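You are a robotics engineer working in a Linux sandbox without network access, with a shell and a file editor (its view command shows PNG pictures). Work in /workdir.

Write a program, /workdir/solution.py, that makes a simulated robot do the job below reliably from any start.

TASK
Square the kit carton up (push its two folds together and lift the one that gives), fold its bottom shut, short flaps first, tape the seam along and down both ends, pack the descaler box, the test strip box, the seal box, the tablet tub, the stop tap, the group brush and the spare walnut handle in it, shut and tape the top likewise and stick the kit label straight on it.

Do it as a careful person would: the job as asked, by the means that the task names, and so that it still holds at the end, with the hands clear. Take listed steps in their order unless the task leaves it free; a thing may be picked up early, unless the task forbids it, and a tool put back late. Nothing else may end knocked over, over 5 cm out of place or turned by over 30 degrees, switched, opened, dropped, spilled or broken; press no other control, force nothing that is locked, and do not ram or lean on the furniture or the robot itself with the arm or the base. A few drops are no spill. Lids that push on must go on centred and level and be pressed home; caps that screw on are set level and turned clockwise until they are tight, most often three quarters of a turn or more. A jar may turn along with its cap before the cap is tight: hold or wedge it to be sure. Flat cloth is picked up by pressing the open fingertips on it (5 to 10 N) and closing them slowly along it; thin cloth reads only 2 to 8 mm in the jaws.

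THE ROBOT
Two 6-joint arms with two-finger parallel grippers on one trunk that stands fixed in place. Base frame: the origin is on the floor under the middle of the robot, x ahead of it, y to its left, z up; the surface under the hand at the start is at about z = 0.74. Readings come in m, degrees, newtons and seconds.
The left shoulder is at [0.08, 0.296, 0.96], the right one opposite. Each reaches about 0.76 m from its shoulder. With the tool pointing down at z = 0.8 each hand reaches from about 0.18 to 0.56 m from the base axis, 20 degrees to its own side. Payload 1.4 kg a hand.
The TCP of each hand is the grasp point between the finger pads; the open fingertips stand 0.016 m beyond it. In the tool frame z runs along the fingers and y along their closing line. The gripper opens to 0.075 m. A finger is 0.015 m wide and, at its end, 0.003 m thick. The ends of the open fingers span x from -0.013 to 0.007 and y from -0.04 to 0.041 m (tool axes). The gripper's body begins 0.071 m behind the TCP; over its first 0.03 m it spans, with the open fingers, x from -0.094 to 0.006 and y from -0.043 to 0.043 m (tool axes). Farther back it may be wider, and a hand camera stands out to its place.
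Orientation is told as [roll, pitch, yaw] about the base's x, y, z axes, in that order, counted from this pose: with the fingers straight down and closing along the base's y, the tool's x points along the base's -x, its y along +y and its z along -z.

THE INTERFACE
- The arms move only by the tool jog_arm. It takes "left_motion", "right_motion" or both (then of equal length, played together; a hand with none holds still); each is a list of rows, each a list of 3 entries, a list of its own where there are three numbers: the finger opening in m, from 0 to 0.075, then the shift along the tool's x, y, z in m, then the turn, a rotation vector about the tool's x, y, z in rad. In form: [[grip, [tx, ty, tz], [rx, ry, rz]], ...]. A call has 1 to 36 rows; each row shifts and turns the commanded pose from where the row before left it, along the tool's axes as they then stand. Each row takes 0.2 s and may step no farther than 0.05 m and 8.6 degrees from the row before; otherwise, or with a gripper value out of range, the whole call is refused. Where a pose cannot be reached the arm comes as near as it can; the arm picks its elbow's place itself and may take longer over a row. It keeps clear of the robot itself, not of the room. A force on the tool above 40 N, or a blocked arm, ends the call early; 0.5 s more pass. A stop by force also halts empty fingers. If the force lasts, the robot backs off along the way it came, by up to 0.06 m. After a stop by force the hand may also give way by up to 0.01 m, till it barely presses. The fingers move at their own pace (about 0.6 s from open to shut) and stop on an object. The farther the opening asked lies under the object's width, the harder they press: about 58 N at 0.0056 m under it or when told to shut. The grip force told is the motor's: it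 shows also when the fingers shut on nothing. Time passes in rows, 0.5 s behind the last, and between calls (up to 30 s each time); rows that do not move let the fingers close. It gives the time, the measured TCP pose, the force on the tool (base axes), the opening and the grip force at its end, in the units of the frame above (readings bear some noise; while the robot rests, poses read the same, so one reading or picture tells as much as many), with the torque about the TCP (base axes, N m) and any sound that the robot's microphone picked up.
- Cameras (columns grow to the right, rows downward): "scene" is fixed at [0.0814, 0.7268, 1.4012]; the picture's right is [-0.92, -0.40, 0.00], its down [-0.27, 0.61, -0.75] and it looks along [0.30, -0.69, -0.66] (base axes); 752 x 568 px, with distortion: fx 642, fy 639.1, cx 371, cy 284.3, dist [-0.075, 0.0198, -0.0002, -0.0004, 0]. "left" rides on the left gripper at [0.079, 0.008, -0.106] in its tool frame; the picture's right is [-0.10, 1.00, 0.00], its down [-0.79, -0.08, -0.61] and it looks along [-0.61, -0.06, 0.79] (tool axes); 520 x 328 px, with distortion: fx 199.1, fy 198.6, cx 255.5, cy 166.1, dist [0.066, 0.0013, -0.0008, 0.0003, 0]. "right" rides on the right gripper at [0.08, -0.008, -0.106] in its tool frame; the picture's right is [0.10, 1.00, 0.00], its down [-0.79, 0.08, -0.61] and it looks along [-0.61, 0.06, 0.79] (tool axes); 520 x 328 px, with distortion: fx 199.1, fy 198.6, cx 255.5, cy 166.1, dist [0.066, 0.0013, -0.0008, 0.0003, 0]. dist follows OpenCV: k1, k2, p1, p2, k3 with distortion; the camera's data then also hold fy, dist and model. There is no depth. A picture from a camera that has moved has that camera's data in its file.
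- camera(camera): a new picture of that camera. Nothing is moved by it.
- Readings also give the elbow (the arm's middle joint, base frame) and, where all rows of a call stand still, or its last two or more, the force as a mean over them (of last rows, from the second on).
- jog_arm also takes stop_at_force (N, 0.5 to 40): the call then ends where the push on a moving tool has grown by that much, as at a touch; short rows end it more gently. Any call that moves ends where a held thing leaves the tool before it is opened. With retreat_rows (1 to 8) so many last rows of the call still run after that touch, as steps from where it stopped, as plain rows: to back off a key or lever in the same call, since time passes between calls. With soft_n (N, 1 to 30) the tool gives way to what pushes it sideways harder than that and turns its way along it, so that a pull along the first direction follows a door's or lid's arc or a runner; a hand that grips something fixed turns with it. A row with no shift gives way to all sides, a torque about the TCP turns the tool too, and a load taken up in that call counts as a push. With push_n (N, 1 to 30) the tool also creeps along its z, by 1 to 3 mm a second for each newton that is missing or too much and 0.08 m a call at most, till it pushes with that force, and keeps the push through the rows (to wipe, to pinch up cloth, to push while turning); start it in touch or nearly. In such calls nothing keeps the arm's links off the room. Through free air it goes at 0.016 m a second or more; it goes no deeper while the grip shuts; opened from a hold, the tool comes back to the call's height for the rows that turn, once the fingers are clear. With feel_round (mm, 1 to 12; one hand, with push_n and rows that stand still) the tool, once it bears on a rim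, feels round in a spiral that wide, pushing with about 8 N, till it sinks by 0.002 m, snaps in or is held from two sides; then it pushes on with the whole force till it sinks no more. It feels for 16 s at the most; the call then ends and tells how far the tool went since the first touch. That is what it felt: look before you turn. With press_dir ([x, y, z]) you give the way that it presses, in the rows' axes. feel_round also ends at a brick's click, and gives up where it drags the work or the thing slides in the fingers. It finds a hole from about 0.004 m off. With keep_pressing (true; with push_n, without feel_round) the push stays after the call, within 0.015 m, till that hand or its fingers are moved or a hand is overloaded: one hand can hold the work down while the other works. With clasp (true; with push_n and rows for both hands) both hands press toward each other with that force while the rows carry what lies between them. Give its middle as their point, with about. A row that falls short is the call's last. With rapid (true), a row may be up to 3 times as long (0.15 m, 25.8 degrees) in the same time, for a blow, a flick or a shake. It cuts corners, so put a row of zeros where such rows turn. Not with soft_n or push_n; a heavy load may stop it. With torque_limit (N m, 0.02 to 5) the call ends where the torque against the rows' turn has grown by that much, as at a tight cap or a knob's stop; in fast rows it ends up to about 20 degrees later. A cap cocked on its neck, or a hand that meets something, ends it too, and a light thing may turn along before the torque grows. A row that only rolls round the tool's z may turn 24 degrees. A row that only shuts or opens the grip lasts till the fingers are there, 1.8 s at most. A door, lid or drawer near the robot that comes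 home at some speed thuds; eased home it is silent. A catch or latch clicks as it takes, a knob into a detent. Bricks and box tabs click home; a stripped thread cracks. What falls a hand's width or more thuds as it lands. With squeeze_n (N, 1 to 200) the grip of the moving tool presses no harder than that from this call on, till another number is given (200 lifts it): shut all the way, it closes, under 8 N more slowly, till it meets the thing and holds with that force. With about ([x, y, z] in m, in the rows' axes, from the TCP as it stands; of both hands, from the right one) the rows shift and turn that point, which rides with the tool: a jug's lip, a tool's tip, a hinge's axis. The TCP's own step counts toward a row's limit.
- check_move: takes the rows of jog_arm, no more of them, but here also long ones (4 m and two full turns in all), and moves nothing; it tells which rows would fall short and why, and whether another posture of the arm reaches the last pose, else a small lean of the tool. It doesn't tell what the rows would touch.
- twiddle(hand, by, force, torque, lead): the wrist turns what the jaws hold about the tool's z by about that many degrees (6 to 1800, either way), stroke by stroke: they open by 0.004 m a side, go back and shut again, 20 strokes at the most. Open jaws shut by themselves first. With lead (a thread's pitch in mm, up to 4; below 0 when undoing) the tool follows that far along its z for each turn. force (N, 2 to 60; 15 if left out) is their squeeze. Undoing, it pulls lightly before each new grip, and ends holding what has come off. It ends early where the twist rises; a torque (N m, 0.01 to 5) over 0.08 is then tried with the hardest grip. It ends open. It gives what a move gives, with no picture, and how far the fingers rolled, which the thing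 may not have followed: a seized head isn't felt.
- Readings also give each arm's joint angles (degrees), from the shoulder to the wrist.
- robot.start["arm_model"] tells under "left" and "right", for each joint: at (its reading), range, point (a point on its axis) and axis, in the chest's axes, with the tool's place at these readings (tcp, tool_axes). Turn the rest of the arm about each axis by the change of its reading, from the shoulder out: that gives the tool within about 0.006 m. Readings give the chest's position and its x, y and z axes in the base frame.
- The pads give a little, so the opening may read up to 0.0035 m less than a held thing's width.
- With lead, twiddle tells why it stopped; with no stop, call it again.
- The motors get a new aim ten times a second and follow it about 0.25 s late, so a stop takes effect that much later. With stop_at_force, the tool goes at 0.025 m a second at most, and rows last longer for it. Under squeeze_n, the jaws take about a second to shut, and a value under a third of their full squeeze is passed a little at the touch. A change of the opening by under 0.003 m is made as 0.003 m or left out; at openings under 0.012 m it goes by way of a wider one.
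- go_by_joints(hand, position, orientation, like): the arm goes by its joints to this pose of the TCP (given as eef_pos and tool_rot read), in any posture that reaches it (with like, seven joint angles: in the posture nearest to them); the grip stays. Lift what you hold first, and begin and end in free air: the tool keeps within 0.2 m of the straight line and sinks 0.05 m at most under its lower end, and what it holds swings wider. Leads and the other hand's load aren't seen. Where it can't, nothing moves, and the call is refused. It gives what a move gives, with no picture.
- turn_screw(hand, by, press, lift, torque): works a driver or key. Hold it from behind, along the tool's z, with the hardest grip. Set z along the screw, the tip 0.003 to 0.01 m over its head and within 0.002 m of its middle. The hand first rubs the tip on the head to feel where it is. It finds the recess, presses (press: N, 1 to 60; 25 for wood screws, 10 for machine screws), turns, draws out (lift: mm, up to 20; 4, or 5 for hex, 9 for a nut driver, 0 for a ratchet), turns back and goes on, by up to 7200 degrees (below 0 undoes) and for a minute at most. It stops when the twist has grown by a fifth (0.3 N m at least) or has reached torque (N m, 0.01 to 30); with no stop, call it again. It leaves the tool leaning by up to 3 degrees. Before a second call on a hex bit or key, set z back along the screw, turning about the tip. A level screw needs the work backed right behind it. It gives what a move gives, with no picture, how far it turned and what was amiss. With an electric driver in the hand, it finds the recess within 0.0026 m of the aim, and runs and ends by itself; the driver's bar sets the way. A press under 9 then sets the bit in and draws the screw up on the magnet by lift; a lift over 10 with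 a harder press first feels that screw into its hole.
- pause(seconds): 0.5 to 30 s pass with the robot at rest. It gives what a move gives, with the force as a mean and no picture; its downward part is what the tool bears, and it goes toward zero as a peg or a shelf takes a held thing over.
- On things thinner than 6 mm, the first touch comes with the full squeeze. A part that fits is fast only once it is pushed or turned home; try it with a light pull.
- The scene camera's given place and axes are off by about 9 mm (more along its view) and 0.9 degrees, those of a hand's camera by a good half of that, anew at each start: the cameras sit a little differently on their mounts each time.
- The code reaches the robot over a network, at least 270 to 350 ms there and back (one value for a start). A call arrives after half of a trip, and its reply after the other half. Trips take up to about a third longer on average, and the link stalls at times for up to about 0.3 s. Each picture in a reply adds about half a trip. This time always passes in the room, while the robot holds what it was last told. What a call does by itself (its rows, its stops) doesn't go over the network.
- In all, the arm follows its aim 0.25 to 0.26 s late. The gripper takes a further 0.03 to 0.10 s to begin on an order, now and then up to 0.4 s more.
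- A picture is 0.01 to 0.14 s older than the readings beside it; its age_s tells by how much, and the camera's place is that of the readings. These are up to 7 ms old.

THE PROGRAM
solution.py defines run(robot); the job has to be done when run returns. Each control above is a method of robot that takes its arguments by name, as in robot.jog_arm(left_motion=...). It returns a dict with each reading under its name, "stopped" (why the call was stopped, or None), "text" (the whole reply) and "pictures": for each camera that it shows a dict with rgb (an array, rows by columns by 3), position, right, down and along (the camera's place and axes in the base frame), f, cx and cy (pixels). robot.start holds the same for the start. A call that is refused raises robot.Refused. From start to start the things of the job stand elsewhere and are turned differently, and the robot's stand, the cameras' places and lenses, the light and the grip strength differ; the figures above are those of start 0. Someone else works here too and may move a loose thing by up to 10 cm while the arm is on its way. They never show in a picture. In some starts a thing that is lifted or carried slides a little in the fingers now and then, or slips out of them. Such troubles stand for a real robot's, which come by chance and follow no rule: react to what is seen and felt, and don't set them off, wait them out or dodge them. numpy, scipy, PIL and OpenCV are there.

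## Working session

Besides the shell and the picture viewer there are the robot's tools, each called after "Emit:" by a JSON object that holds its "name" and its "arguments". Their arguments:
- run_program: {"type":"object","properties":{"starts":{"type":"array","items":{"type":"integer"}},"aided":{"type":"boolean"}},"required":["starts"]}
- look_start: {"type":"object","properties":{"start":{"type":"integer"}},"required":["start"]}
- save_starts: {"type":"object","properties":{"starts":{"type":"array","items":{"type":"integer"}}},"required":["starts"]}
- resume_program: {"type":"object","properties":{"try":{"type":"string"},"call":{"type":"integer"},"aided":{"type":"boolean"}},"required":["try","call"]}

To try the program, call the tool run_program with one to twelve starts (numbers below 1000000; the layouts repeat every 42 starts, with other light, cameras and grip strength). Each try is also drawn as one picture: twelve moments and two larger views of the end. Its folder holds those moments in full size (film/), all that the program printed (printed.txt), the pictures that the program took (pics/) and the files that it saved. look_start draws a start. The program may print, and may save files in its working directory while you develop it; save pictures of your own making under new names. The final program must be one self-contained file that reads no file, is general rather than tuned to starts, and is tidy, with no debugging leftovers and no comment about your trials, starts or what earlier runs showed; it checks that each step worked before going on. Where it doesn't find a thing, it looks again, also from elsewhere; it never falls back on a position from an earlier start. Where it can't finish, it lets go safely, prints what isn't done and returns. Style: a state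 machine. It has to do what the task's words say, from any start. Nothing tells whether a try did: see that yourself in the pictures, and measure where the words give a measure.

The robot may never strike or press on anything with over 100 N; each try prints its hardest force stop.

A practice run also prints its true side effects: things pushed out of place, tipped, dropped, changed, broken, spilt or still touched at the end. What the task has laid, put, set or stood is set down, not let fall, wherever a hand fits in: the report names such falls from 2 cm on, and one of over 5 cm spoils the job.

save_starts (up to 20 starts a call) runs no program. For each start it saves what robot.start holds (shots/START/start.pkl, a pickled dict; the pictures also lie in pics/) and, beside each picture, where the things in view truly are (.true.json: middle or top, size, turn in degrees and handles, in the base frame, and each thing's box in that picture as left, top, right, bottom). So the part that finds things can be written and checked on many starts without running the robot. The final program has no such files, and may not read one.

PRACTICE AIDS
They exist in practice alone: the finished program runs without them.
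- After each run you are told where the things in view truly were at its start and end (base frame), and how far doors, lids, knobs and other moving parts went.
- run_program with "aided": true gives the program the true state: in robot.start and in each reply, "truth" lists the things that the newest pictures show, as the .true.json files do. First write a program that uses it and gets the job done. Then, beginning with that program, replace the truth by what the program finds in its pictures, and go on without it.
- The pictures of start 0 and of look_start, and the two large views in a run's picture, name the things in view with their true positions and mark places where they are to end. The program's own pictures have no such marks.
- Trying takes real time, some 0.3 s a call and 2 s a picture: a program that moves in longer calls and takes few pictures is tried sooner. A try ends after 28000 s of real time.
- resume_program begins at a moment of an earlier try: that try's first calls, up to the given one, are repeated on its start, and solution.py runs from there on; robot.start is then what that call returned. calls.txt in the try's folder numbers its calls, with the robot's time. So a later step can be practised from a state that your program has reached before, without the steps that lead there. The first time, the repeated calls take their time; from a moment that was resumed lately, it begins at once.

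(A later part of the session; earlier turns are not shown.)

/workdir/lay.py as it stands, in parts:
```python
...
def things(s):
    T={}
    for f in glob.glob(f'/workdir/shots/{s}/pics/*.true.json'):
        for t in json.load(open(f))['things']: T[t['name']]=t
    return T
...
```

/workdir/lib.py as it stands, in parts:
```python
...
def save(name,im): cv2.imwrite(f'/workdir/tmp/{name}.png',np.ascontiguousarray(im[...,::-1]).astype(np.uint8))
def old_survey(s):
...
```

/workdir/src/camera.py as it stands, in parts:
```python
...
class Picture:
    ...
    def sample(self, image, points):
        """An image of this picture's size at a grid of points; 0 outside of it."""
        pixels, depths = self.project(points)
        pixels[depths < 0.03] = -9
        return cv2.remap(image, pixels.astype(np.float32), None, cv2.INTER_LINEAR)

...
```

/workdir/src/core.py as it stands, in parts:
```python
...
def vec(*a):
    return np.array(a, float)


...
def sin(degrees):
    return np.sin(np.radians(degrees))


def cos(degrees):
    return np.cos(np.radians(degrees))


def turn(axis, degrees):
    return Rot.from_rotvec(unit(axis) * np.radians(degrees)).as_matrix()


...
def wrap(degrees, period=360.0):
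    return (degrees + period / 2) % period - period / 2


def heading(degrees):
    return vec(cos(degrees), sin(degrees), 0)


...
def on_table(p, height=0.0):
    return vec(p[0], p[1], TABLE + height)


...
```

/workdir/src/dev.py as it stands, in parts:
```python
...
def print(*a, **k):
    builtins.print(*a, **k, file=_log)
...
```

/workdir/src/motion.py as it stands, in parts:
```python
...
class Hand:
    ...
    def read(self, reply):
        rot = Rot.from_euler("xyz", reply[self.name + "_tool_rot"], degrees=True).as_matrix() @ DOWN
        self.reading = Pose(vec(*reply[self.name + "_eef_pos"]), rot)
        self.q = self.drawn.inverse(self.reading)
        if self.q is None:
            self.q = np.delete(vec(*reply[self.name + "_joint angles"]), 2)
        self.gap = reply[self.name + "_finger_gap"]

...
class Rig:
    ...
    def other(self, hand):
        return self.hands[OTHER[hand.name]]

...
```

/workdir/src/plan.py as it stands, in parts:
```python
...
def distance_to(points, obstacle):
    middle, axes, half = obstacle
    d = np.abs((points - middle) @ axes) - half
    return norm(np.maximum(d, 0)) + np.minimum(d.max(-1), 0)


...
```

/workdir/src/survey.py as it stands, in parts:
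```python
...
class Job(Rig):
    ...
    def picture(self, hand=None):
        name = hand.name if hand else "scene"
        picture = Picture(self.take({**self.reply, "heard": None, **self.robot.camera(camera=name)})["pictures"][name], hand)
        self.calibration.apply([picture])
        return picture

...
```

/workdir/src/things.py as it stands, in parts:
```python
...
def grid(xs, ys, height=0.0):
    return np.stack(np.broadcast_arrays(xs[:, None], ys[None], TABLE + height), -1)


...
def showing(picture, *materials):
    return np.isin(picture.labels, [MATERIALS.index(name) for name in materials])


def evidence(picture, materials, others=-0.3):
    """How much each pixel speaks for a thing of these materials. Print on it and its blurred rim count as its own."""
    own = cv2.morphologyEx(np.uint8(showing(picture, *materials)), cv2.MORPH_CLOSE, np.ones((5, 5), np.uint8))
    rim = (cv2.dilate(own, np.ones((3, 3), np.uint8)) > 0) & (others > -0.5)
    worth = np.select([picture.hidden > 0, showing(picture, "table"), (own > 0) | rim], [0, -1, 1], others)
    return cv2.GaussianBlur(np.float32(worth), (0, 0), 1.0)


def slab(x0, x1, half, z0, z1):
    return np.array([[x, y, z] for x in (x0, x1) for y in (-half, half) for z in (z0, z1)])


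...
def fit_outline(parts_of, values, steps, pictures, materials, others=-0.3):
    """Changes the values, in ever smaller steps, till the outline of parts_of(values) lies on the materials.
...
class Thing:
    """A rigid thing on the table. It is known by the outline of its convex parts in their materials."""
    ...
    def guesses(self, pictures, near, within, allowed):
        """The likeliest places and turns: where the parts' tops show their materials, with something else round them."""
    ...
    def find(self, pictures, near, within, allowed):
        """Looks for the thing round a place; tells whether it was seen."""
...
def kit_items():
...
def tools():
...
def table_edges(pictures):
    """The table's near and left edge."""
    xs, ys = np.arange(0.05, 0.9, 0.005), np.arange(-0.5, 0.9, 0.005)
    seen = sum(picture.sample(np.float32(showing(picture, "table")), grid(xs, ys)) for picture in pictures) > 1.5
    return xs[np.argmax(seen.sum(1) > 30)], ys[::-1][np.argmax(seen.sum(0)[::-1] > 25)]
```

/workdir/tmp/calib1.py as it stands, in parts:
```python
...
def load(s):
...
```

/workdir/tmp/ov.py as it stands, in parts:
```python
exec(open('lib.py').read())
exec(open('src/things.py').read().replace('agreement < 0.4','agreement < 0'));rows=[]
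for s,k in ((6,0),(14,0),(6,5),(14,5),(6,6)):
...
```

```bash
cd /workdir && for f in st6 e39 e41; do echo "#### $f"; cat exp/$f.py; done; cat dry.py
```

```text
#### st6
ROLLER=vec(0.235,-0.033,0);GUN_COM=vec(0.115,0.01,0)
def gun_tool(t,flip,x=0.025):
    t=np.radians(t);return vec(x,0,-0.006),tool_axes(vec(np.sin(t),0,-np.cos(t)),flip*X)
def flat_gun(hp,yaw,grasp,dz=0,load=0):
    G=turn(Z,yaw);return loaded('right',(hp+G@grasp[0]+dz*Z,G@grasp[1]),(hp+G@GUN_COM+dz*Z,load*Z))
def regrasp(rig,yaw2=65,t2=20):
    g,G,hp=find_gun(rig);yaw=g['yaw'];A=gun_tool(20,-1);B=gun_tool(t2,1)
    rig.grip['right']=0.06
    rig.swing(right=flat_gun(hp,yaw,A,0.08));rig.move('right',flat_gun(hp,yaw,A),step=0.015)
    rig.set_grip('right',0,squeeze_n=200);show(rig,'grip',['right'])
    rig.move('right',flat_gun(hp,yaw,A,0.0,4),flat_gun(hp,yaw,A,0.025,4),step=0.01)
    rig.move('right',*[flat_gun(hp,y,A,0.025,4) for y in np.linspace(yaw,yaw2,10)])
    rig.move('right',flat_gun(hp,yaw2,A,0.0,4),flat_gun(hp,yaw2,A),step=0.01);show(rig,'set',['right'])
    rig.set_grip('right',0.06);rig.move('right',flat_gun(hp,yaw2,A,0.09))
    rig.swing(right=flat_gun(hp,yaw2,B,0.09));rig.picture('right');g=truth(rig)['blue tape gun'];print(g)
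    hp=vec(*g['handles'][0]);yaw2=g['yaw']
    rig.move('right',flat_gun(hp,yaw2,B),step=0.015)
    rig.set_grip('right',0);show(rig,'grip',['right'])
    rig.move('right',flat_gun(hp,yaw2,B,0.0,4),flat_gun(hp,yaw2,B,0.05,4),step=0.01)
    return B
def gun_pose(grasp,p,alpha,v,F=0*Z):
    """roller centre at p, handle raised by alpha over the way of travel v; F is what the roller exerts"""
    a=np.radians(alpha);xg=-(np.cos(a)*v+np.sin(a)*Z);zg=np.cross(Z,v)
    G=np.column_stack([xg,np.cross(zg,xg),zg])
    return loaded('right',(p+G@(grasp[0]-ROLLER),G@grasp[1]),(p+G@(GUN_COM-ROLLER),4*Z),(p,F))
def gun_rep(rig,grasp,tag,o,v):
    p,R=rig.pose('right');G=R@grasp[1].T;r=p+G@(ROLLER-grasp[0])-o;w=np.cross(Z,v)
    g=truth(rig).get('blue tape gun')
    print(f"{tag}: roller v{r@v:.3f} w{r@w:.3f} z{r[2]:.3f} alpha {np.degrees(np.arctan2(-G[2,0],-G[:,0]@v)):.0f} zg.z {G[2,2]:.2f} F{rig.force('right').round(0)} g{rig.gap('right')*1000:.0f}",rig.last['stopped'] or '',*[f"{k}={v}" for k,v in rig.last.items() if 'sound' in k or 'heard' in k])
def hold_pose(top,u,at,V,dz=0,kap=28):
    R=flap_axes(np.cross(Z,u),u,0,kap);tip=top+at*u+dz*Z
    return loaded('left',(tip-0.016*R[:,2],R),(tip,-V*Z))
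def hold_flaps(rig,top,u,at=-0.075):
    rig.grip['left']=0.06
    rig.swing(left=hold_pose(top,u,at,0,0.08))
    rig.move('left',hold_pose(top,u,at,0,0.04),hold_pose(top,u,at,6,0.02),hold_pose(top,u,at,14),step=0.01);show(rig,'hold',['left']);parts(rig)
def true_roller(rig,grasp):
    g=truth(rig).get('blue tape gun')
    if not g or not g.get('handles'): return None
    p,R=rig.pose('right');G=R@grasp[1].T;hp=vec(*g['handles'][0]);a=unit(G@vec(0.0937,0.0177,0));b=unit(vec(*g['centre'])-hp)
    k=np.cross(a,b);G=Rot.from_rotvec(k).as_matrix()@G
    return hp+G@ROLLER
class Stroke:
    def __init__(s,rig,grasp,o,v):
        s.rig,s.grasp,s.o,s.v=rig,grasp,o,v;s.A=np.array([v,np.cross(Z,v),Z]);s.off=np.zeros(3);s.heard=[]
    def at(s):
        p,R=s.rig.pose('right');return s.A@(p+R@s.grasp[1].T@(ROLLER-s.grasp[0])-s.o)
    def go(s,a,z,al,H=0,V=0,free=None,gain=0.6):
        want=vec(a,0,z)
        s.rig.move('right',gun_pose(s.grasp,s.o+(want+s.off)@s.A,al,s.v,H*s.v-V*Z),step=0.012,turn_step=5)
        e=want-s.at()
        if free is not None: e[free]=0;s.off[free]*=0.5
        s.off=np.clip(s.off+gain*e,-0.04,0.04)
        p,R=s.rig.pose('right');G=R@s.grasp[1].T
        print(f"  want {a*1000:.0f},{z*1000:.0f} a{al:.0f} H{H:.0f} V{V:.0f} at {(s.at()*1000).round().astype(int)} a{np.degrees(np.arctan2(-G[2,0],-G[:,0]@s.v)):.0f} off {(s.off*1000).round().astype(int)}",s.rig.last['stopped'] or '',s.rig.last.get('heard') or '',*(truth(s.rig).get('kit carton',{}).get('centre',[])))
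        return s.at()
GUN_BALLS=np.array([[x,0,0,0.018] for x in (-0.05,-0.02,0.01,0.04)]+[[0.075,0.005,0,0.034],[0.19,-0.018,0,0.034],[0.228,-0.024,0,0.034]]+[[0.135+0.03*np.cos(a),0.027+0.03*np.sin(a),0,0.034] for a in np.arange(0,6.2,1.05)])
def side_pose(top,u,V,dz=0,H=0,at=-0.02,lean=30):
    w=np.cross(Z,u);R=tool_axes(-Z-np.tan(np.radians(lean))*w+0.25*u,-w);tip=top+at*u+0.06*w+dz*Z
    return loaded('left',(tip-0.016*R[:,2],R),(tip,-V*Z+H*u))
def gun_balls(grasp): return np.c_[(GUN_BALLS[:,:3]-grasp[0])@grasp[1],GUN_BALLS[:,3]]
#### e39
def drag(rig,goal,az):
    rig.picture('scene');c,u,w=box(rig);top=c+0.051*Z
    rig.blocks['carton']=block(c,bearing(u),(0.25,0.18),top[2]+0.05)
    P=lambda top,u,*a,**k:pinch_fold('left',top,-np.cross(Z,u),0.087,u,*a,**k)
    rig.grip['left']=0.03
    rig.swing(left=P(top,u,45,depth=-0.02))
    rig.track({'left':[P(top,u,47,depth=d) for d in (-0.02,-0.01,0.01,0.025)]})
    rig.set_grip('left',0,squeeze_n=200);show(rig,'pinch');parts(rig)
    goal=vec(*goal,top[2]);a0=bearing(u)
    rig.track({'left':[P(top+k*(goal-top),heading(a0+k*(az-180-a0)),47,depth=0.025) for k in list(np.linspace(0,1,10))+[1,1]]},chunk=2);show(rig,'moved');parts(rig)
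    rig.set_grip('left',0.03);rig.move('left',P(goal,heading(az-180),47,depth=-0.015));rig.picture('scene');parts(rig)
    rig.blocks['carton']=block(goal,az,(0.25,0.18),top[2]+0.05)
def run(robot):
    rig=Rig(robot);rig.picture('scene');c,u,w=box(rig);rig.blocks['carton']=block(c,bearing(u),(0.25,0.18),0.98)
    B=regrasp(rig,65,5);rig.held['right']=gun_balls(B)
    rig.swing(right=gun_pose(B,vec(0.48,-0.33,0.9),90,heading(120)));rig.picture('right')
    drag(rig,(0.42,-0.01),149)
    rig.swing(left=(vec(0.35,0.25,1.0),DOWN));rig.picture('scene');print(true_roller(rig,B))
#### e41
def run(robot):
    rig=Rig(robot);rig.picture('scene');c,u,w=box(rig);top=c+0.053*Z;v=-u;B=gun_tool(5,1);rig.grip['right']=0
    rig.held['right']=gun_balls(B);rig.blocks['carton']=block(c,bearing(u),(0.25,0.18),top[2]+0.05)
    r=0.0115;e=-0.122-r
    p,R=rig.pose('left');rig.move('left',(p-0.02*R[:,2]+0.03*v,R),(p-0.02*R[:,2]+0.06*v+0.02*Z,R));parts(rig)
    rig.swing(right=gun_pose(B,top+(e-0.04)*v-0.03*Z,100,v));rig.picture('right');rig.last=robot.pause(seconds=1)
    S=Stroke(rig,B,top.copy(),v);d=true_roller(rig,B)-(S.o+S.at()@S.A);print('true-read',S.A@d);d=d*(np.linalg.norm(d)<0.05)
    hold_flaps(rig,top,u,0.005);rig.blocks['carton']=block(c,bearing(u),(0.25,0.18),top[2])
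    S.o=top-d
    for k in range(2): S.go(e-0.025,-0.055,106)
    S.go(e-0.005,-0.055,106);S.go(e,-0.055,106,3,0,0)
    hp=lambda H:loaded('left',hold_pose(top,u,0.005,0),(top,-16*Z+H*u))
    rig.move('left',hp(4));e=S.go(e,-0.055,106,7,0,0)[0]
    for z in (-0.045,-0.035,-0.025,-0.015,-0.006): S.go(e,z,106,7,0,0)
    for a,z,H,V in ((0.001,0.001,6.5,0),(0.004,0.007,5.5,2),(0.010,0.011,4,4),(0.018,r,2,6),(0.03,r,2,8),(0.04,r,2,10)): S.go(e+a,z,106-a*300,H,V,2 if a>0.015 else 0)
    rig.move('left',hp(0))
    rig.picture('scene');parts(rig)
    p,R=rig.pose('left');rig.move('left',(p+0.01*Z,R),(p+0.04*Z+0.02*v,R),step=0.02);parts(rig)
    rig.grip['left']=0.03;rig.move('left',side_pose(top,u,0,0.03),side_pose(top,u,0,0.0),side_pose(top,u,14),step=0.015);show(rig,'side');rig.picture('scene');parts(rig)
    for a in np.arange(e+0.055,0.105,0.018): at=S.go(a,r,np.interp(a,[e+0.04,0.1],[92,42]),2,7,2)
    rig.picture('scene');parts(rig);z0=at[2]
    for k in range(14):
        a+=0.005;at=S.go(a,z0,42,2,6,2)
        if at[2]<z0-0.008: break
    e=at[0];z=at[2];S.off[0]=0
    rig.move('left',side_pose(top,u,16,H=-3))
    while z>z0-0.065:
        z-=0.01;S.go(e,z,40,-7,2,0)
    rig.picture('scene')
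    for al in (48,56,63,70):
        S.go(e+max(0,0.0314*np.cos(np.radians(112.5-al))-r),z,al,-6,0,0)
        if 'snap' in str(rig.last.get('heard')): break
    rig.move('left',side_pose(top,u,16))
    S.go(e+0.04,z,al);rig.picture('scene');parts(rig)
    p,R=rig.pose('left');rig.move('left',(p+0.01*Z,R),(p+0.04*Z+0.02*v,R),step=0.02);parts(rig)
    rig.swing(right=gun_pose(B,vec(0.5,-0.36,0.9),90,heading(110)))
    rig.move('left',(p+0.07*Z+0.1*v,R))
    rig.swing(left=lookat('left',top+0.12*v,0.25,-45,45));rig.picture('left');rig.picture('scene');parts(rig)
    rig.swing(left=(vec(0.35,0.25,1.0),DOWN));rig.picture('scene')
"""dry.py START : runs solution.py against a stub robot that moves as told"""
import sys,pickle,os,json,numpy as np
s=sys.argv[1];st=pickle.load(open(f'shots/{s}/start.pkl','rb'));T={}
for n in('scene','left','right'): T.update({t['name']:t for t in json.load(open(f'shots/{s}/pics/000_{n}.true.json'))['things']})
src=open('solution.py').read();os.makedirs(f'tmp/dry_start{s}',exist_ok=True);os.chdir(f'tmp/dry_start{s}')
import types;M=types.ModuleType('sol');sys.modules['sol']=M;S=M.__dict__;exec(src,S);Rot=S['Rot'];DOWN=S['DOWN']
class Stub:
    Refused=RuntimeError
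    def __init__(s): s.start=s.st=dict(st,stopped=None,truth=list(T.values()));s.n=0;s.rows=0;s.pics=0
    def jog_arm(s,**k):
        st=s.st=dict(s.st);s.n+=1
        for h in S['HANDS']:
            p=np.array(st[h+'_eef_pos']);R=Rot.from_euler('xyz',st[h+'_tool_rot'],degrees=True).as_matrix()@DOWN
            for g,t,r in k.get(h+'_motion',[]): p=p+R@t;R=R@Rot.from_rotvec(r).as_matrix();st[h+'_finger_gap']=g;s.rows+=1
            st[h+'_eef_pos']=p;st[h+'_tool_rot']=Rot.from_matrix(R@DOWN).as_euler('xyz',degrees=True)
        return st
    def pause(s,**k): return s.st
    def camera(s,camera): s.pics+=1;return s.st
S['Calibration'].fit=lambda *a:5000
S['DRY']=True
r=Stub();S['run'](r);S['_log'].flush()
L=open('log.txt').read().split('\n');print(r.n,'calls',r.rows,'rows',r.pics,'pics');print('\n'.join(l[:200] for l in L if len(sys.argv)>2 or '!!' in l or 'Error' in l or 'File' in l or 'Trouble' in l))
```

```bash
cd /workdir
cat lay.py | head -40; python3 - <<'E'
import json,glob
for s in range(20):
    T={}
    for n in('scene','left','right'): T.update({t['name']:t for t in json.load(open(f'shots/{s}/pics/000_{n}.true.json'))['things']})
    if s==0: print(list(T))
    o=''
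    for k,a in (('kit carton','C'),('blue tape gun','G'),('kit label','L')):
        if k in T:
            t=T[k];c=t['handles'][0] if a=='G' else t['centre'];o+=f"{a}({c[0]:.2f},{c[1]:.2f},{t['yaw']:.0f}) "
    print(s,o)
E
```

```text
import json,glob,numpy as np
def things(s):
    T={}
    for f in glob.glob(f'/workdir/shots/{s}/pics/*.true.json'):
        for t in json.load(open(f))['things']: T[t['name']]=t
    return T
ITEMS=['descaler box','test strip box','seal box','tablet tub','stop tap','group brush','spare walnut handle']
if __name__=='__main__':
    import cv2
    ims=[]
    for s in range(20):
        T=things(s);im=np.full((330,400,3),255,np.uint8)
        px=lambda p:(int(200-p[1]*330),int(325-p[0]*330))
        def rect(c,a,b,yaw,col,th=-1):
            u=np.array([np.cos(np.radians(yaw)),np.sin(np.radians(yaw))]);v=np.array([-u[1],u[0]]);c=np.array(c[:2])
            P=np.array([px(c+i*a/2*u+j*b/2*v) for i,j in((1,1),(1,-1),(-1,-1),(-1,1))])
            cv2.fillPoly(im,[P],col) if th<0 else cv2.polylines(im,[P],True,col,th)
        for x in np.arange(0,1,.1): cv2.line(im,px((x,-.6)),px((x,.6)),(230,230,230))
        for y in np.arange(-.6,.61,.1): cv2.line(im,px((0,y)),px((1,y)),(230,230,230))
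        rect((0.03,0),0.26,0.9,0,(90,90,90))
        if 'kit carton' in T:
            t=T['kit carton'];y=t['yaw'];u=np.array([np.cos(np.radians(y)),np.sin(np.radians(y))])
            rect(np.array(t['centre'][:2])+0.085*u,0.41,0.274,y,(120,170,210))
        for n,col in zip(ITEMS+['kit label','blue tape gun'],[(0,130,0),(0,120,255),(0,220,220),(255,80,0),(0,0,255),(0,0,0),(30,50,130),(180,180,180),(200,120,60)]):
            if n in T: t=T[n];rect(t['centre'],t['size'][0],t['size'][1],t['yaw'],col)
        cv2.putText(im,str(s),(5,20),0,.7,(0,0,0),2);ims.append(im)
    cv2.imwrite('/workdir/tmp/lay.png',np.vstack([np.hstack(ims[i:i+5]) for i in range(0,20,5)]))
['kit carton', 'descaler box', 'kit carton inside', 'test strip box', 'seal box', 'tablet tub', 'stop tap', 'group brush', 'spare walnut handle', 'kit label', 'kit carton front bottom flap', 'kit carton left bottom flap', 'kit carton left wall', 'kit carton back bottom flap', 'kit carton back wall', 'kit carton left top flap']
0 C(0.35,-0.07,-66) L(0.62,-0.26,-102) 
1 C(0.44,0.01,-101) L(0.68,-0.22,-67) 
2 C(0.34,-0.03,-90) L(0.66,-0.27,-71) 
3 C(0.34,-0.16,-80) L(0.57,-0.34,-116) 
4 C(0.46,-0.03,-89) L(0.68,-0.25,-68) 
5 C(0.42,-0.07,-87) L(0.60,-0.30,-90) 
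6 C(0.47,0.03,-90) G(0.40,-0.42,2) L(0.69,-0.20,-90) 
7 C(0.32,-0.03,-95) L(0.64,-0.28,-76) 
8 C(0.32,-0.03,-90) L(0.55,-0.25,-90) 
9 C(0.38,-0.07,-89) L(0.67,-0.29,-120) 
10 C(0.36,-0.07,-90) L(0.59,-0.30,-90) 
11 C(0.44,0.01,-87) L(0.69,-0.20,-90) 
12 C(0.40,-0.02,-107) L(0.60,-0.20,-75) 
13 C(0.42,0.04,-62) L(0.75,-0.19,-86) 
14 C(0.41,-0.03,-90) L(0.65,-0.25,-90) 
15 C(0.41,-0.05,-82) L(0.68,-0.28,-103) 
16 C(0.32,-0.03,-81) L(0.53,-0.23,-91) 
17 C(0.36,-0.12,-90) L(0.59,-0.35,-90) 
18 C(0.41,-0.00,-81) L(0.63,-0.27,-75) 
19 C(0.41,-0.01,-90) L(0.65,-0.20,-90) 
```

```bash
cd /workdir && python3 - <<'E'
import re
s=open('lay.py').read()
s=s.replace("    return T\n","""    if os.path.exists(f'/workdir/runs/069_start{s}'):
        f=open(f'/workdir/runs/069_start{s}/rec.pkl','rb')
        while 1:
            try: r=pickle.load(f)
            except EOFError: break
            for t in r.get('truth',[]): T.setdefault(t['name'],t)
    return T
""",1).replace("import json,glob","import os,pickle,json,glob")
open('lay.py','w').write(s)
E
python3 lay.py; python3 - <<'E'
import sys;sys.path.insert(0,'/workdir')
from lay import things
for s in (1,2,6,8,14,16):
    T=things(s);g=T['blue tape gun'];print(s,g['handles'][0],g['yaw'],T['kit carton']['centre'],[ (k,T[k]['centre'],T[k]['yaw']) for k in T if 'card' in k or 'leaf' in k])
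E
```

```text
1 [0.353, -0.422, 0.769] 11.0 [0.437, 0.005, 0.742] []
2 [0.411, -0.458, 0.769] -9.0 [0.34, -0.031, 0.742] [('leaflet', [0.842, 0.12, 0.873], -87.0)]
6 [0.401, -0.417, 0.769] 2.0 [0.465, 0.025, 0.742] []
8 [0.25, -0.467, 0.769] 2.0 [0.315, -0.025, 0.742] [('leaflet', [0.729, 0.06, 0.873], -90.0)]
14 [0.35, -0.467, 0.769] 2.0 [0.415, -0.025, 0.742] [('leaflet', [0.829, 0.06, 0.873], -90.0)]
16 [0.227, -0.401, 0.769] -3.0 [0.32, -0.033, 0.742] [('leaflet', [0.743, 0.067, 0.873], -84.0)]
```

View /workdir/tmp/lay.png

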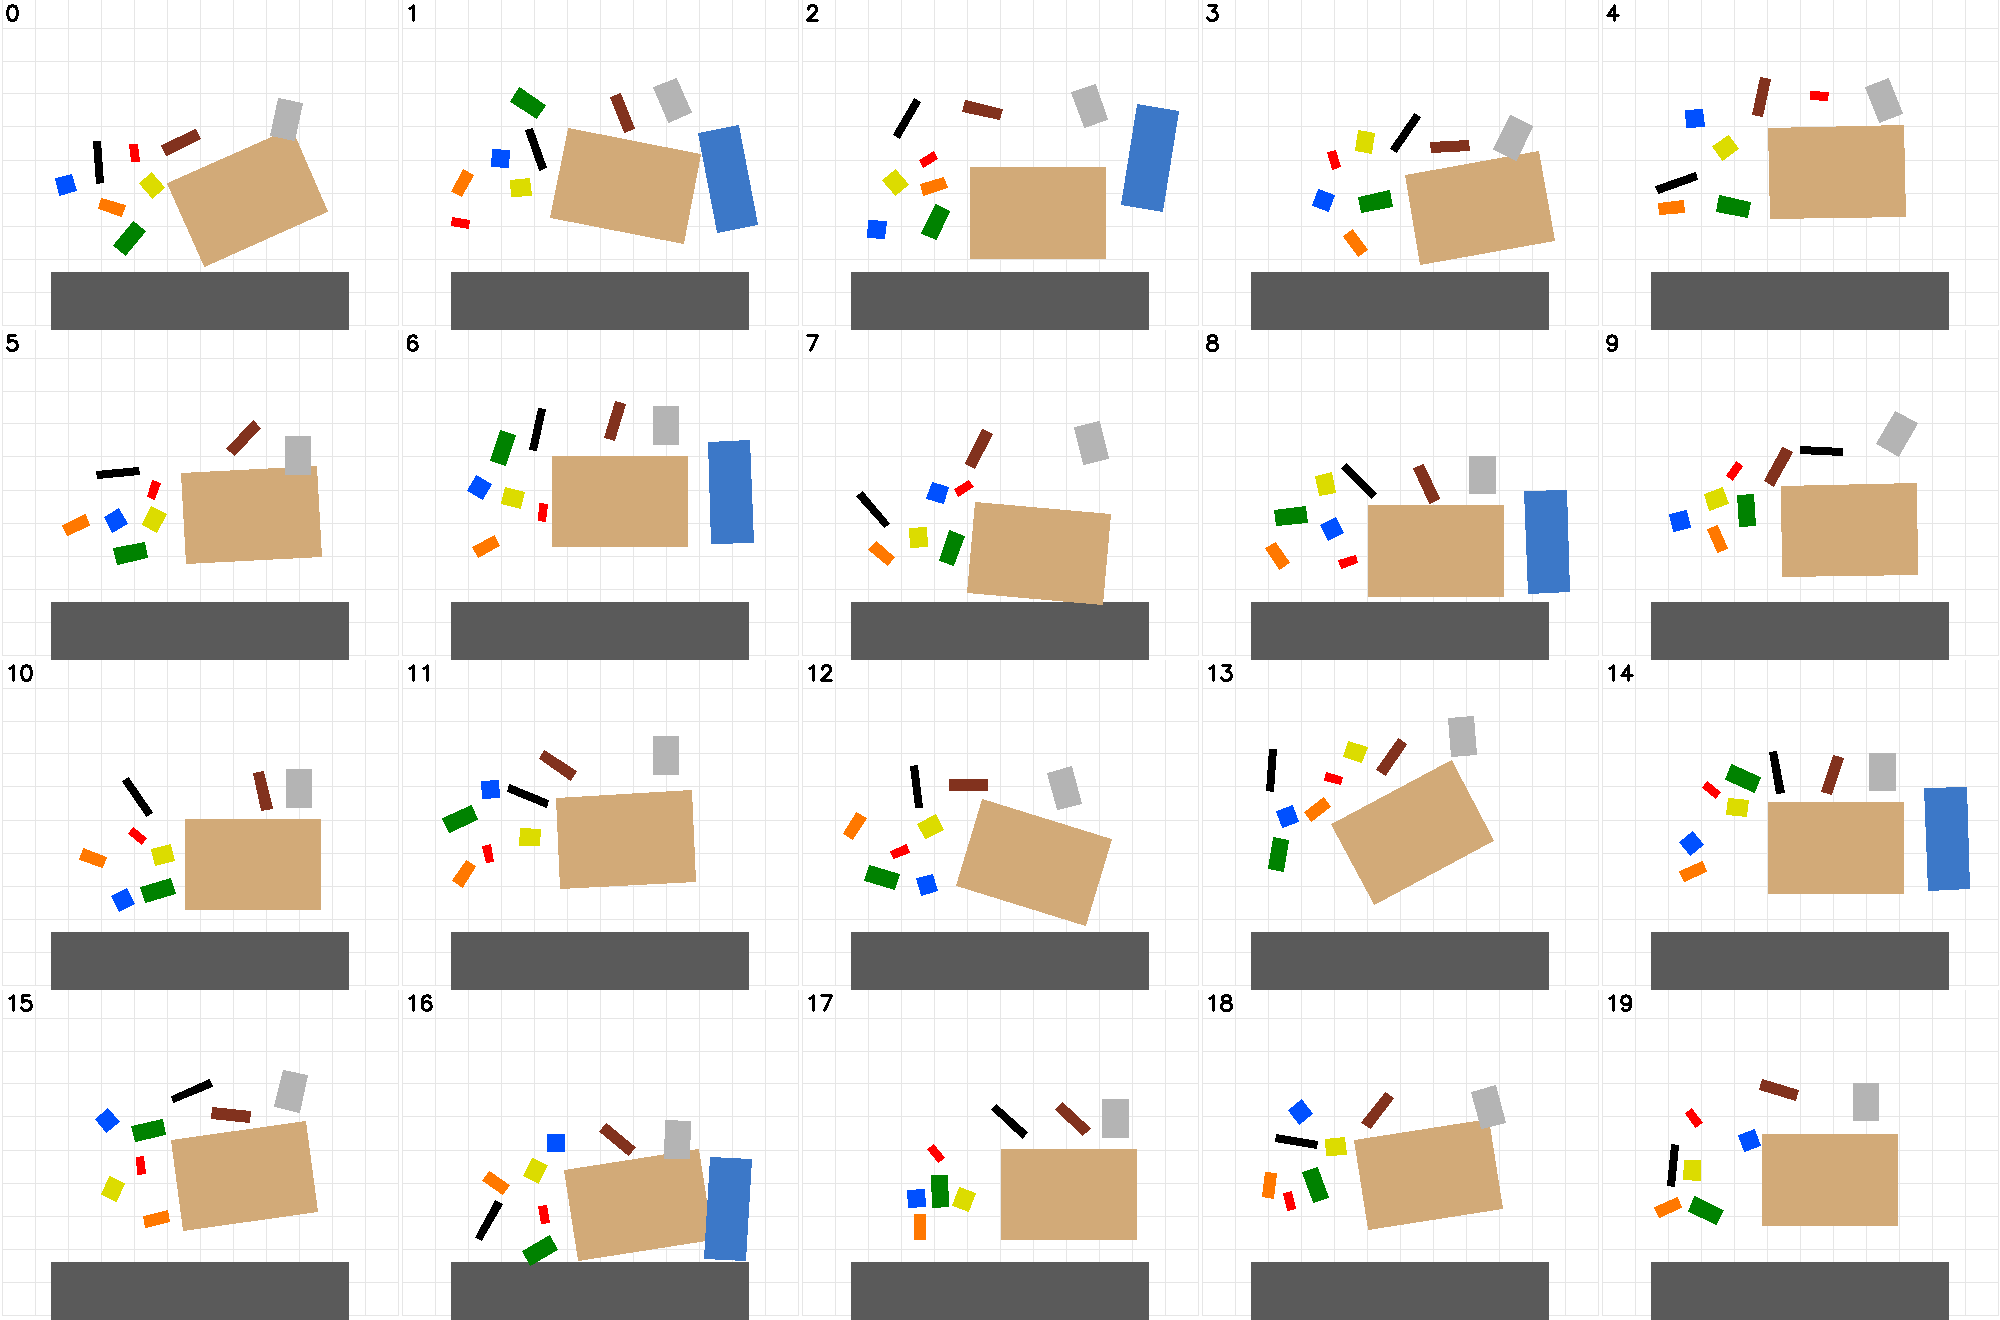

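```bash
cd /workdir && python3 - <<'E'
s=open('src/things.py').read()
s=s.replace("""    worth = np.select([picture.hidden > 0, showing(picture, "table"), (own > 0) | rim], [0, -1, 1], others)""",
"""    worth = np.select([picture.hidden > 0, own > 0, showing(picture, "table"), rim], [0, 1, -1, 1], others)""")
s+='''# ---------------------------------------------------------------- the carton

LENGTH, WIDTH, FLAP, BOARD = 0.24, 0.17, 0.086, 0.004
LONG_HINGE, SHORT_HINGE = 0.051, 0.047      # from the walls' middle
CORNERS = np.array([[x, y, z] for x in (-1, 1) for y in (-1, 1) for z in (-1, 1)])


@dataclass(frozen=True, eq=False)
class Carton:
    """The carton's pose and shape. Its long walls run along `yaw`, to the right, and meet the short ones at
    `skew` degrees. Lying, `at` is under the lowest wall's middle; standing, under the tube's middle.
    `folds` tells how far the near, right, far and left flap are folded at the end that is up, or lying, that
    faces the robot. `shut` tells whether the other end is closed."""
    at: np.ndarray
    yaw: float
    skew: float = 2.0
    standing: bool = False
    folds: tuple = (0.0, 0.0, 0.0, 0.0)
    shut: bool = False

    @property
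    def along(self):
        return heading(self.yaw)

    @property
    def across(self):
        return heading(self.yaw + 90)

    @property
    def middle(self):
        if self.standing:
            return self.at + (LONG_HINGE + (BOARD / 2 if self.shut else FLAP)) * Z
        return self.at + BOARD * Z + WIDTH / 2 * (cos(self.skew) * self.along + sin(self.skew) * Z)

    @property
    def values(self):
        return vec(*self.at[:2], self.yaw, self.skew, *self.folds)

    def changed(self, values):
        return replace(self, at=on_table(values), yaw=values[2], skew=max(values[3], 1.0), folds=tuple(values[4:]))

    def moved(self, x, y, yaw):
        return replace(self, at=on_table((x, y)), yaw=yaw)

    def towards(self, other, share):
        return self.changed(self.values + share * (other.values - self.values))

    def panels(self):
        """Walls and flaps, each as its middle, its axes and half its extent."""
        u, middle = self.along, self.middle
        axis, normal = (Z, self.across) if self.standing else (-self.across, Z)
        e = cos(self.skew) * u + sin(self.skew) * normal
        panels = []
        for way, length, offset, hinge, fold in zip((u, e, -u, -e), (LENGTH, WIDTH) * 2,
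                                                    (-WIDTH * e, LENGTH * u, WIDTH * e, -LENGTH * u),
                                                    (LONG_HINGE, SHORT_HINGE) * 2, self.folds):
            inward = np.cross(axis, way)
            wall = middle + offset / 2 - BOARD / 2 * inward
            panels.append((wall, np.column_stack([way, axis, inward]), vec(length / 2, hinge, BOARD / 2)))
            for end, angle in ((axis, fold), (-axis, 90.0 * self.shut)):
                flap = cos(angle) * end + sin(angle) * inward
                panels.append((wall + hinge * end + FLAP / 2 * flap, np.column_stack([way, flap, np.cross(way, flap)]),
                               vec(length / 2 - 0.002, FLAP / 2, BOARD / 2)))
        return panels

    def parts(self):
        return [middle + CORNERS * half @ axes.T for middle, axes, half in self.panels()]

    def block(self):
        local = (np.vstack(self.parts()) - self.at) @ turn(Z, self.yaw)
        low, high = local.min(0), local.max(0)
        return block(self.at + turn(Z, self.yaw) @ (low + high) / 2, self.yaw, (*(high - low)[:2], high[2]))

    def fitted(self, pictures, free_skew=False, free_folds=(0, 0, 0, 0)):
        """The carton like this one that suits the pictures best, and how well."""
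        steps = (0.008, 0.008, 3.0, 6.0 * free_skew, *(12.0 * vec(*free_folds)))
        values, agreement, views = fit_outline(lambda values: self.changed(values).parts(), self.values, steps,
                                               pictures, ["cardboard", "tape"], others=-0.6)
        return self.changed(values), agreement * min(views, 1.0)


def flat_carton(pictures, allowed):
    """Searches the table for the flat carton."""
    sheet = Thing("carton", ["cardboard"], [slab(-0.12, 0.29, 0.135, 0, 0.01)], (0.41, 0.27, 0.01), yaws=range(-135, -44, 6))
    x, y, yaw = sheet.guesses(pictures, vec(0.4, 0), 0.25, allowed)[0]
    return Carton(on_table((x, y)), yaw).fitted(pictures)


'''
open('src/things.py','w').write(s)
E
cat > tmp/find.py <<'E'
exec(open('lib.py').read())
names={'tape gun':'blue tape gun','label':'kit label'};M=[]
for s in (1,2,6,8,14,16):
    P,T=old_survey(s);o=f'{s}: '
    nx,ly=table_edges(P);o+=f'edges {nx:.3f} {ly:.3f} ';B=[]
    al=lambda p:(p[...,0]>nx)&(p[...,1]<ly)&(p[...,0]<nx+0.68)&np.all([distance_to(p,b)>0 for b in B],0)
    t0=time.time();c,q=flat_carton(P,al);g=T['kit carton'];o+=f"C {(c.at-g['centre'])[:2]*1000} {c.yaw-g['yaw']:.1f} q{q:.2f} {time.time()-t0:.1f}s |"
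    for t in tools()+kit_items():
        t0=time.time();ok=t.find(P,vec(0.5,0),0.55,al);B+=[t.block()] if ok and t.size[2]>.05 else [];g=T.get(names.get(t.name,t.name))
        if ok and g:
            c=vec(*g.get('handles',[g['centre']])[0]);e=((t.at-c)@turn(Z,g['yaw']))[:2]*1000
            o+=f"{t.name.split()[-2 if 'box' in t.name else -1][:5]} {e[0]:.0f},{e[1]:.0f},{wrap(t.yaw-g['yaw'],360 if len(t.yaws)>12 else 180)*(len(t.yaws)>1):.0f} q{t.agreement:.2f}|"
        else: o+=f'{t.name} {ok} {t.agreement:.2f}|'
    print(o,f'{time.time()-t0:.1f}s')
    G=grid(np.arange(1.0,0.05,-0.004),np.arange(0.7,-0.9,-0.004));num=sum(p.sample(np.float32(p.rgb)*(p.hidden==0)[...,None],G) for p in P);den=sum(p.sample(np.float32(p.hidden==0),G) for p in P)
    M.append(num/(den[...,None]+1e-3))
save('a',np.vstack([np.hstack(M[:3]),np.hstack(M[3:])]))
E
python3 tmp/find.py
```

```text
1: edges 0.230 0.585 C [-1. -1.] -1.0 q0.96 0.3s |gun -1,0,-0 q0.66|label -1,-7,-1 q0.87|leaflet True 0.90|desca -4,3,-0 q0.79|strip -0,-2,-0 q0.70|seal -2,2,-0 q0.85|tub 2,-2,-0 q0.75|tap -0,1,1 q0.68|brush -1,0,-1 q0.46|handl 1,1,-1 q0.50| 0.8s
2: edges 0.230 0.540 C [-6. -1.] 0.4 q0.96 0.3s |gun -0,0,1 q0.64|label -4,-6,0 q0.85|leafl 6,-4,-1 q0.88|desca 2,2,2 q0.76|strip 1,3,-0 q0.83|seal -3,3,1 q0.87|tub 0,4,-0 q0.78|tap -3,-2,-0 q0.67|brush 2,3,-0 q0.41|handl -2,7,0 q0.60| 0.9s
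6: edges 0.280 0.590 C [-1.  1.] 0.8 q0.93 0.3s |gun 3,2,0 q0.66|label -3,-5,0 q0.85|leaflet True 0.88|desca -4,1,0 q0.72|strip -4,-1,-1 q0.74|seal 2,4,0 q0.84|tub 4,-1,0 q0.78|tap -1,1,2 q0.66|brush 2,-2,1 q0.44|handl 2,2,2 q0.59| 0.8s
8: edges 0.135 0.540 C [-3.96 -0.04] -0.0 q0.95 0.2s |gun -0,1,1 q0.73|label -3,-3,0 q0.90|leafl 0,-5,1 q0.89|desca 1,2,-2 q0.67|strip 1,-1,-1 q0.67|seal -3,2,1 q0.80|tub -1,1,-0 q0.84|tap -1,-1,-1 q0.68|brush 0,3,0 q0.57|handl 1,2,-0 q0.64| 0.7s
14: edges 0.230 0.535 C [-1.   -2.04] 0.0 q0.93 0.2s |gun 3,-1,1 q0.65|label 1,-4,-1 q0.92|leafl 2,-4,1 q0.87|desca -2,2,1 q0.69|strip -0,-1,-2 q0.75|seal 0,-2,0 q0.83|tub 1,2,0 q0.82|tap -1,2,-1 q0.69|group brush False 0.38|handl -1,3,1 q0.54| 0.8s
16: edges 0.145 0.535 C [-3.92 -1.  ] 0.4 q0.96 0.2s |gun 0,0,-0 q0.71|label 1,-3,0 q0.94|leafl 1,-5,0 q0.85|desca -2,-1,-2 q0.69|strip 2,-2,-0 q0.76|seal 2,2,2 q0.82|tub 3,-0,0 q0.85|tap -2,0,-0 q0.63|brush 4,-0,-0 q0.56|handl 3,-3,-1 q0.65| 0.8s
```

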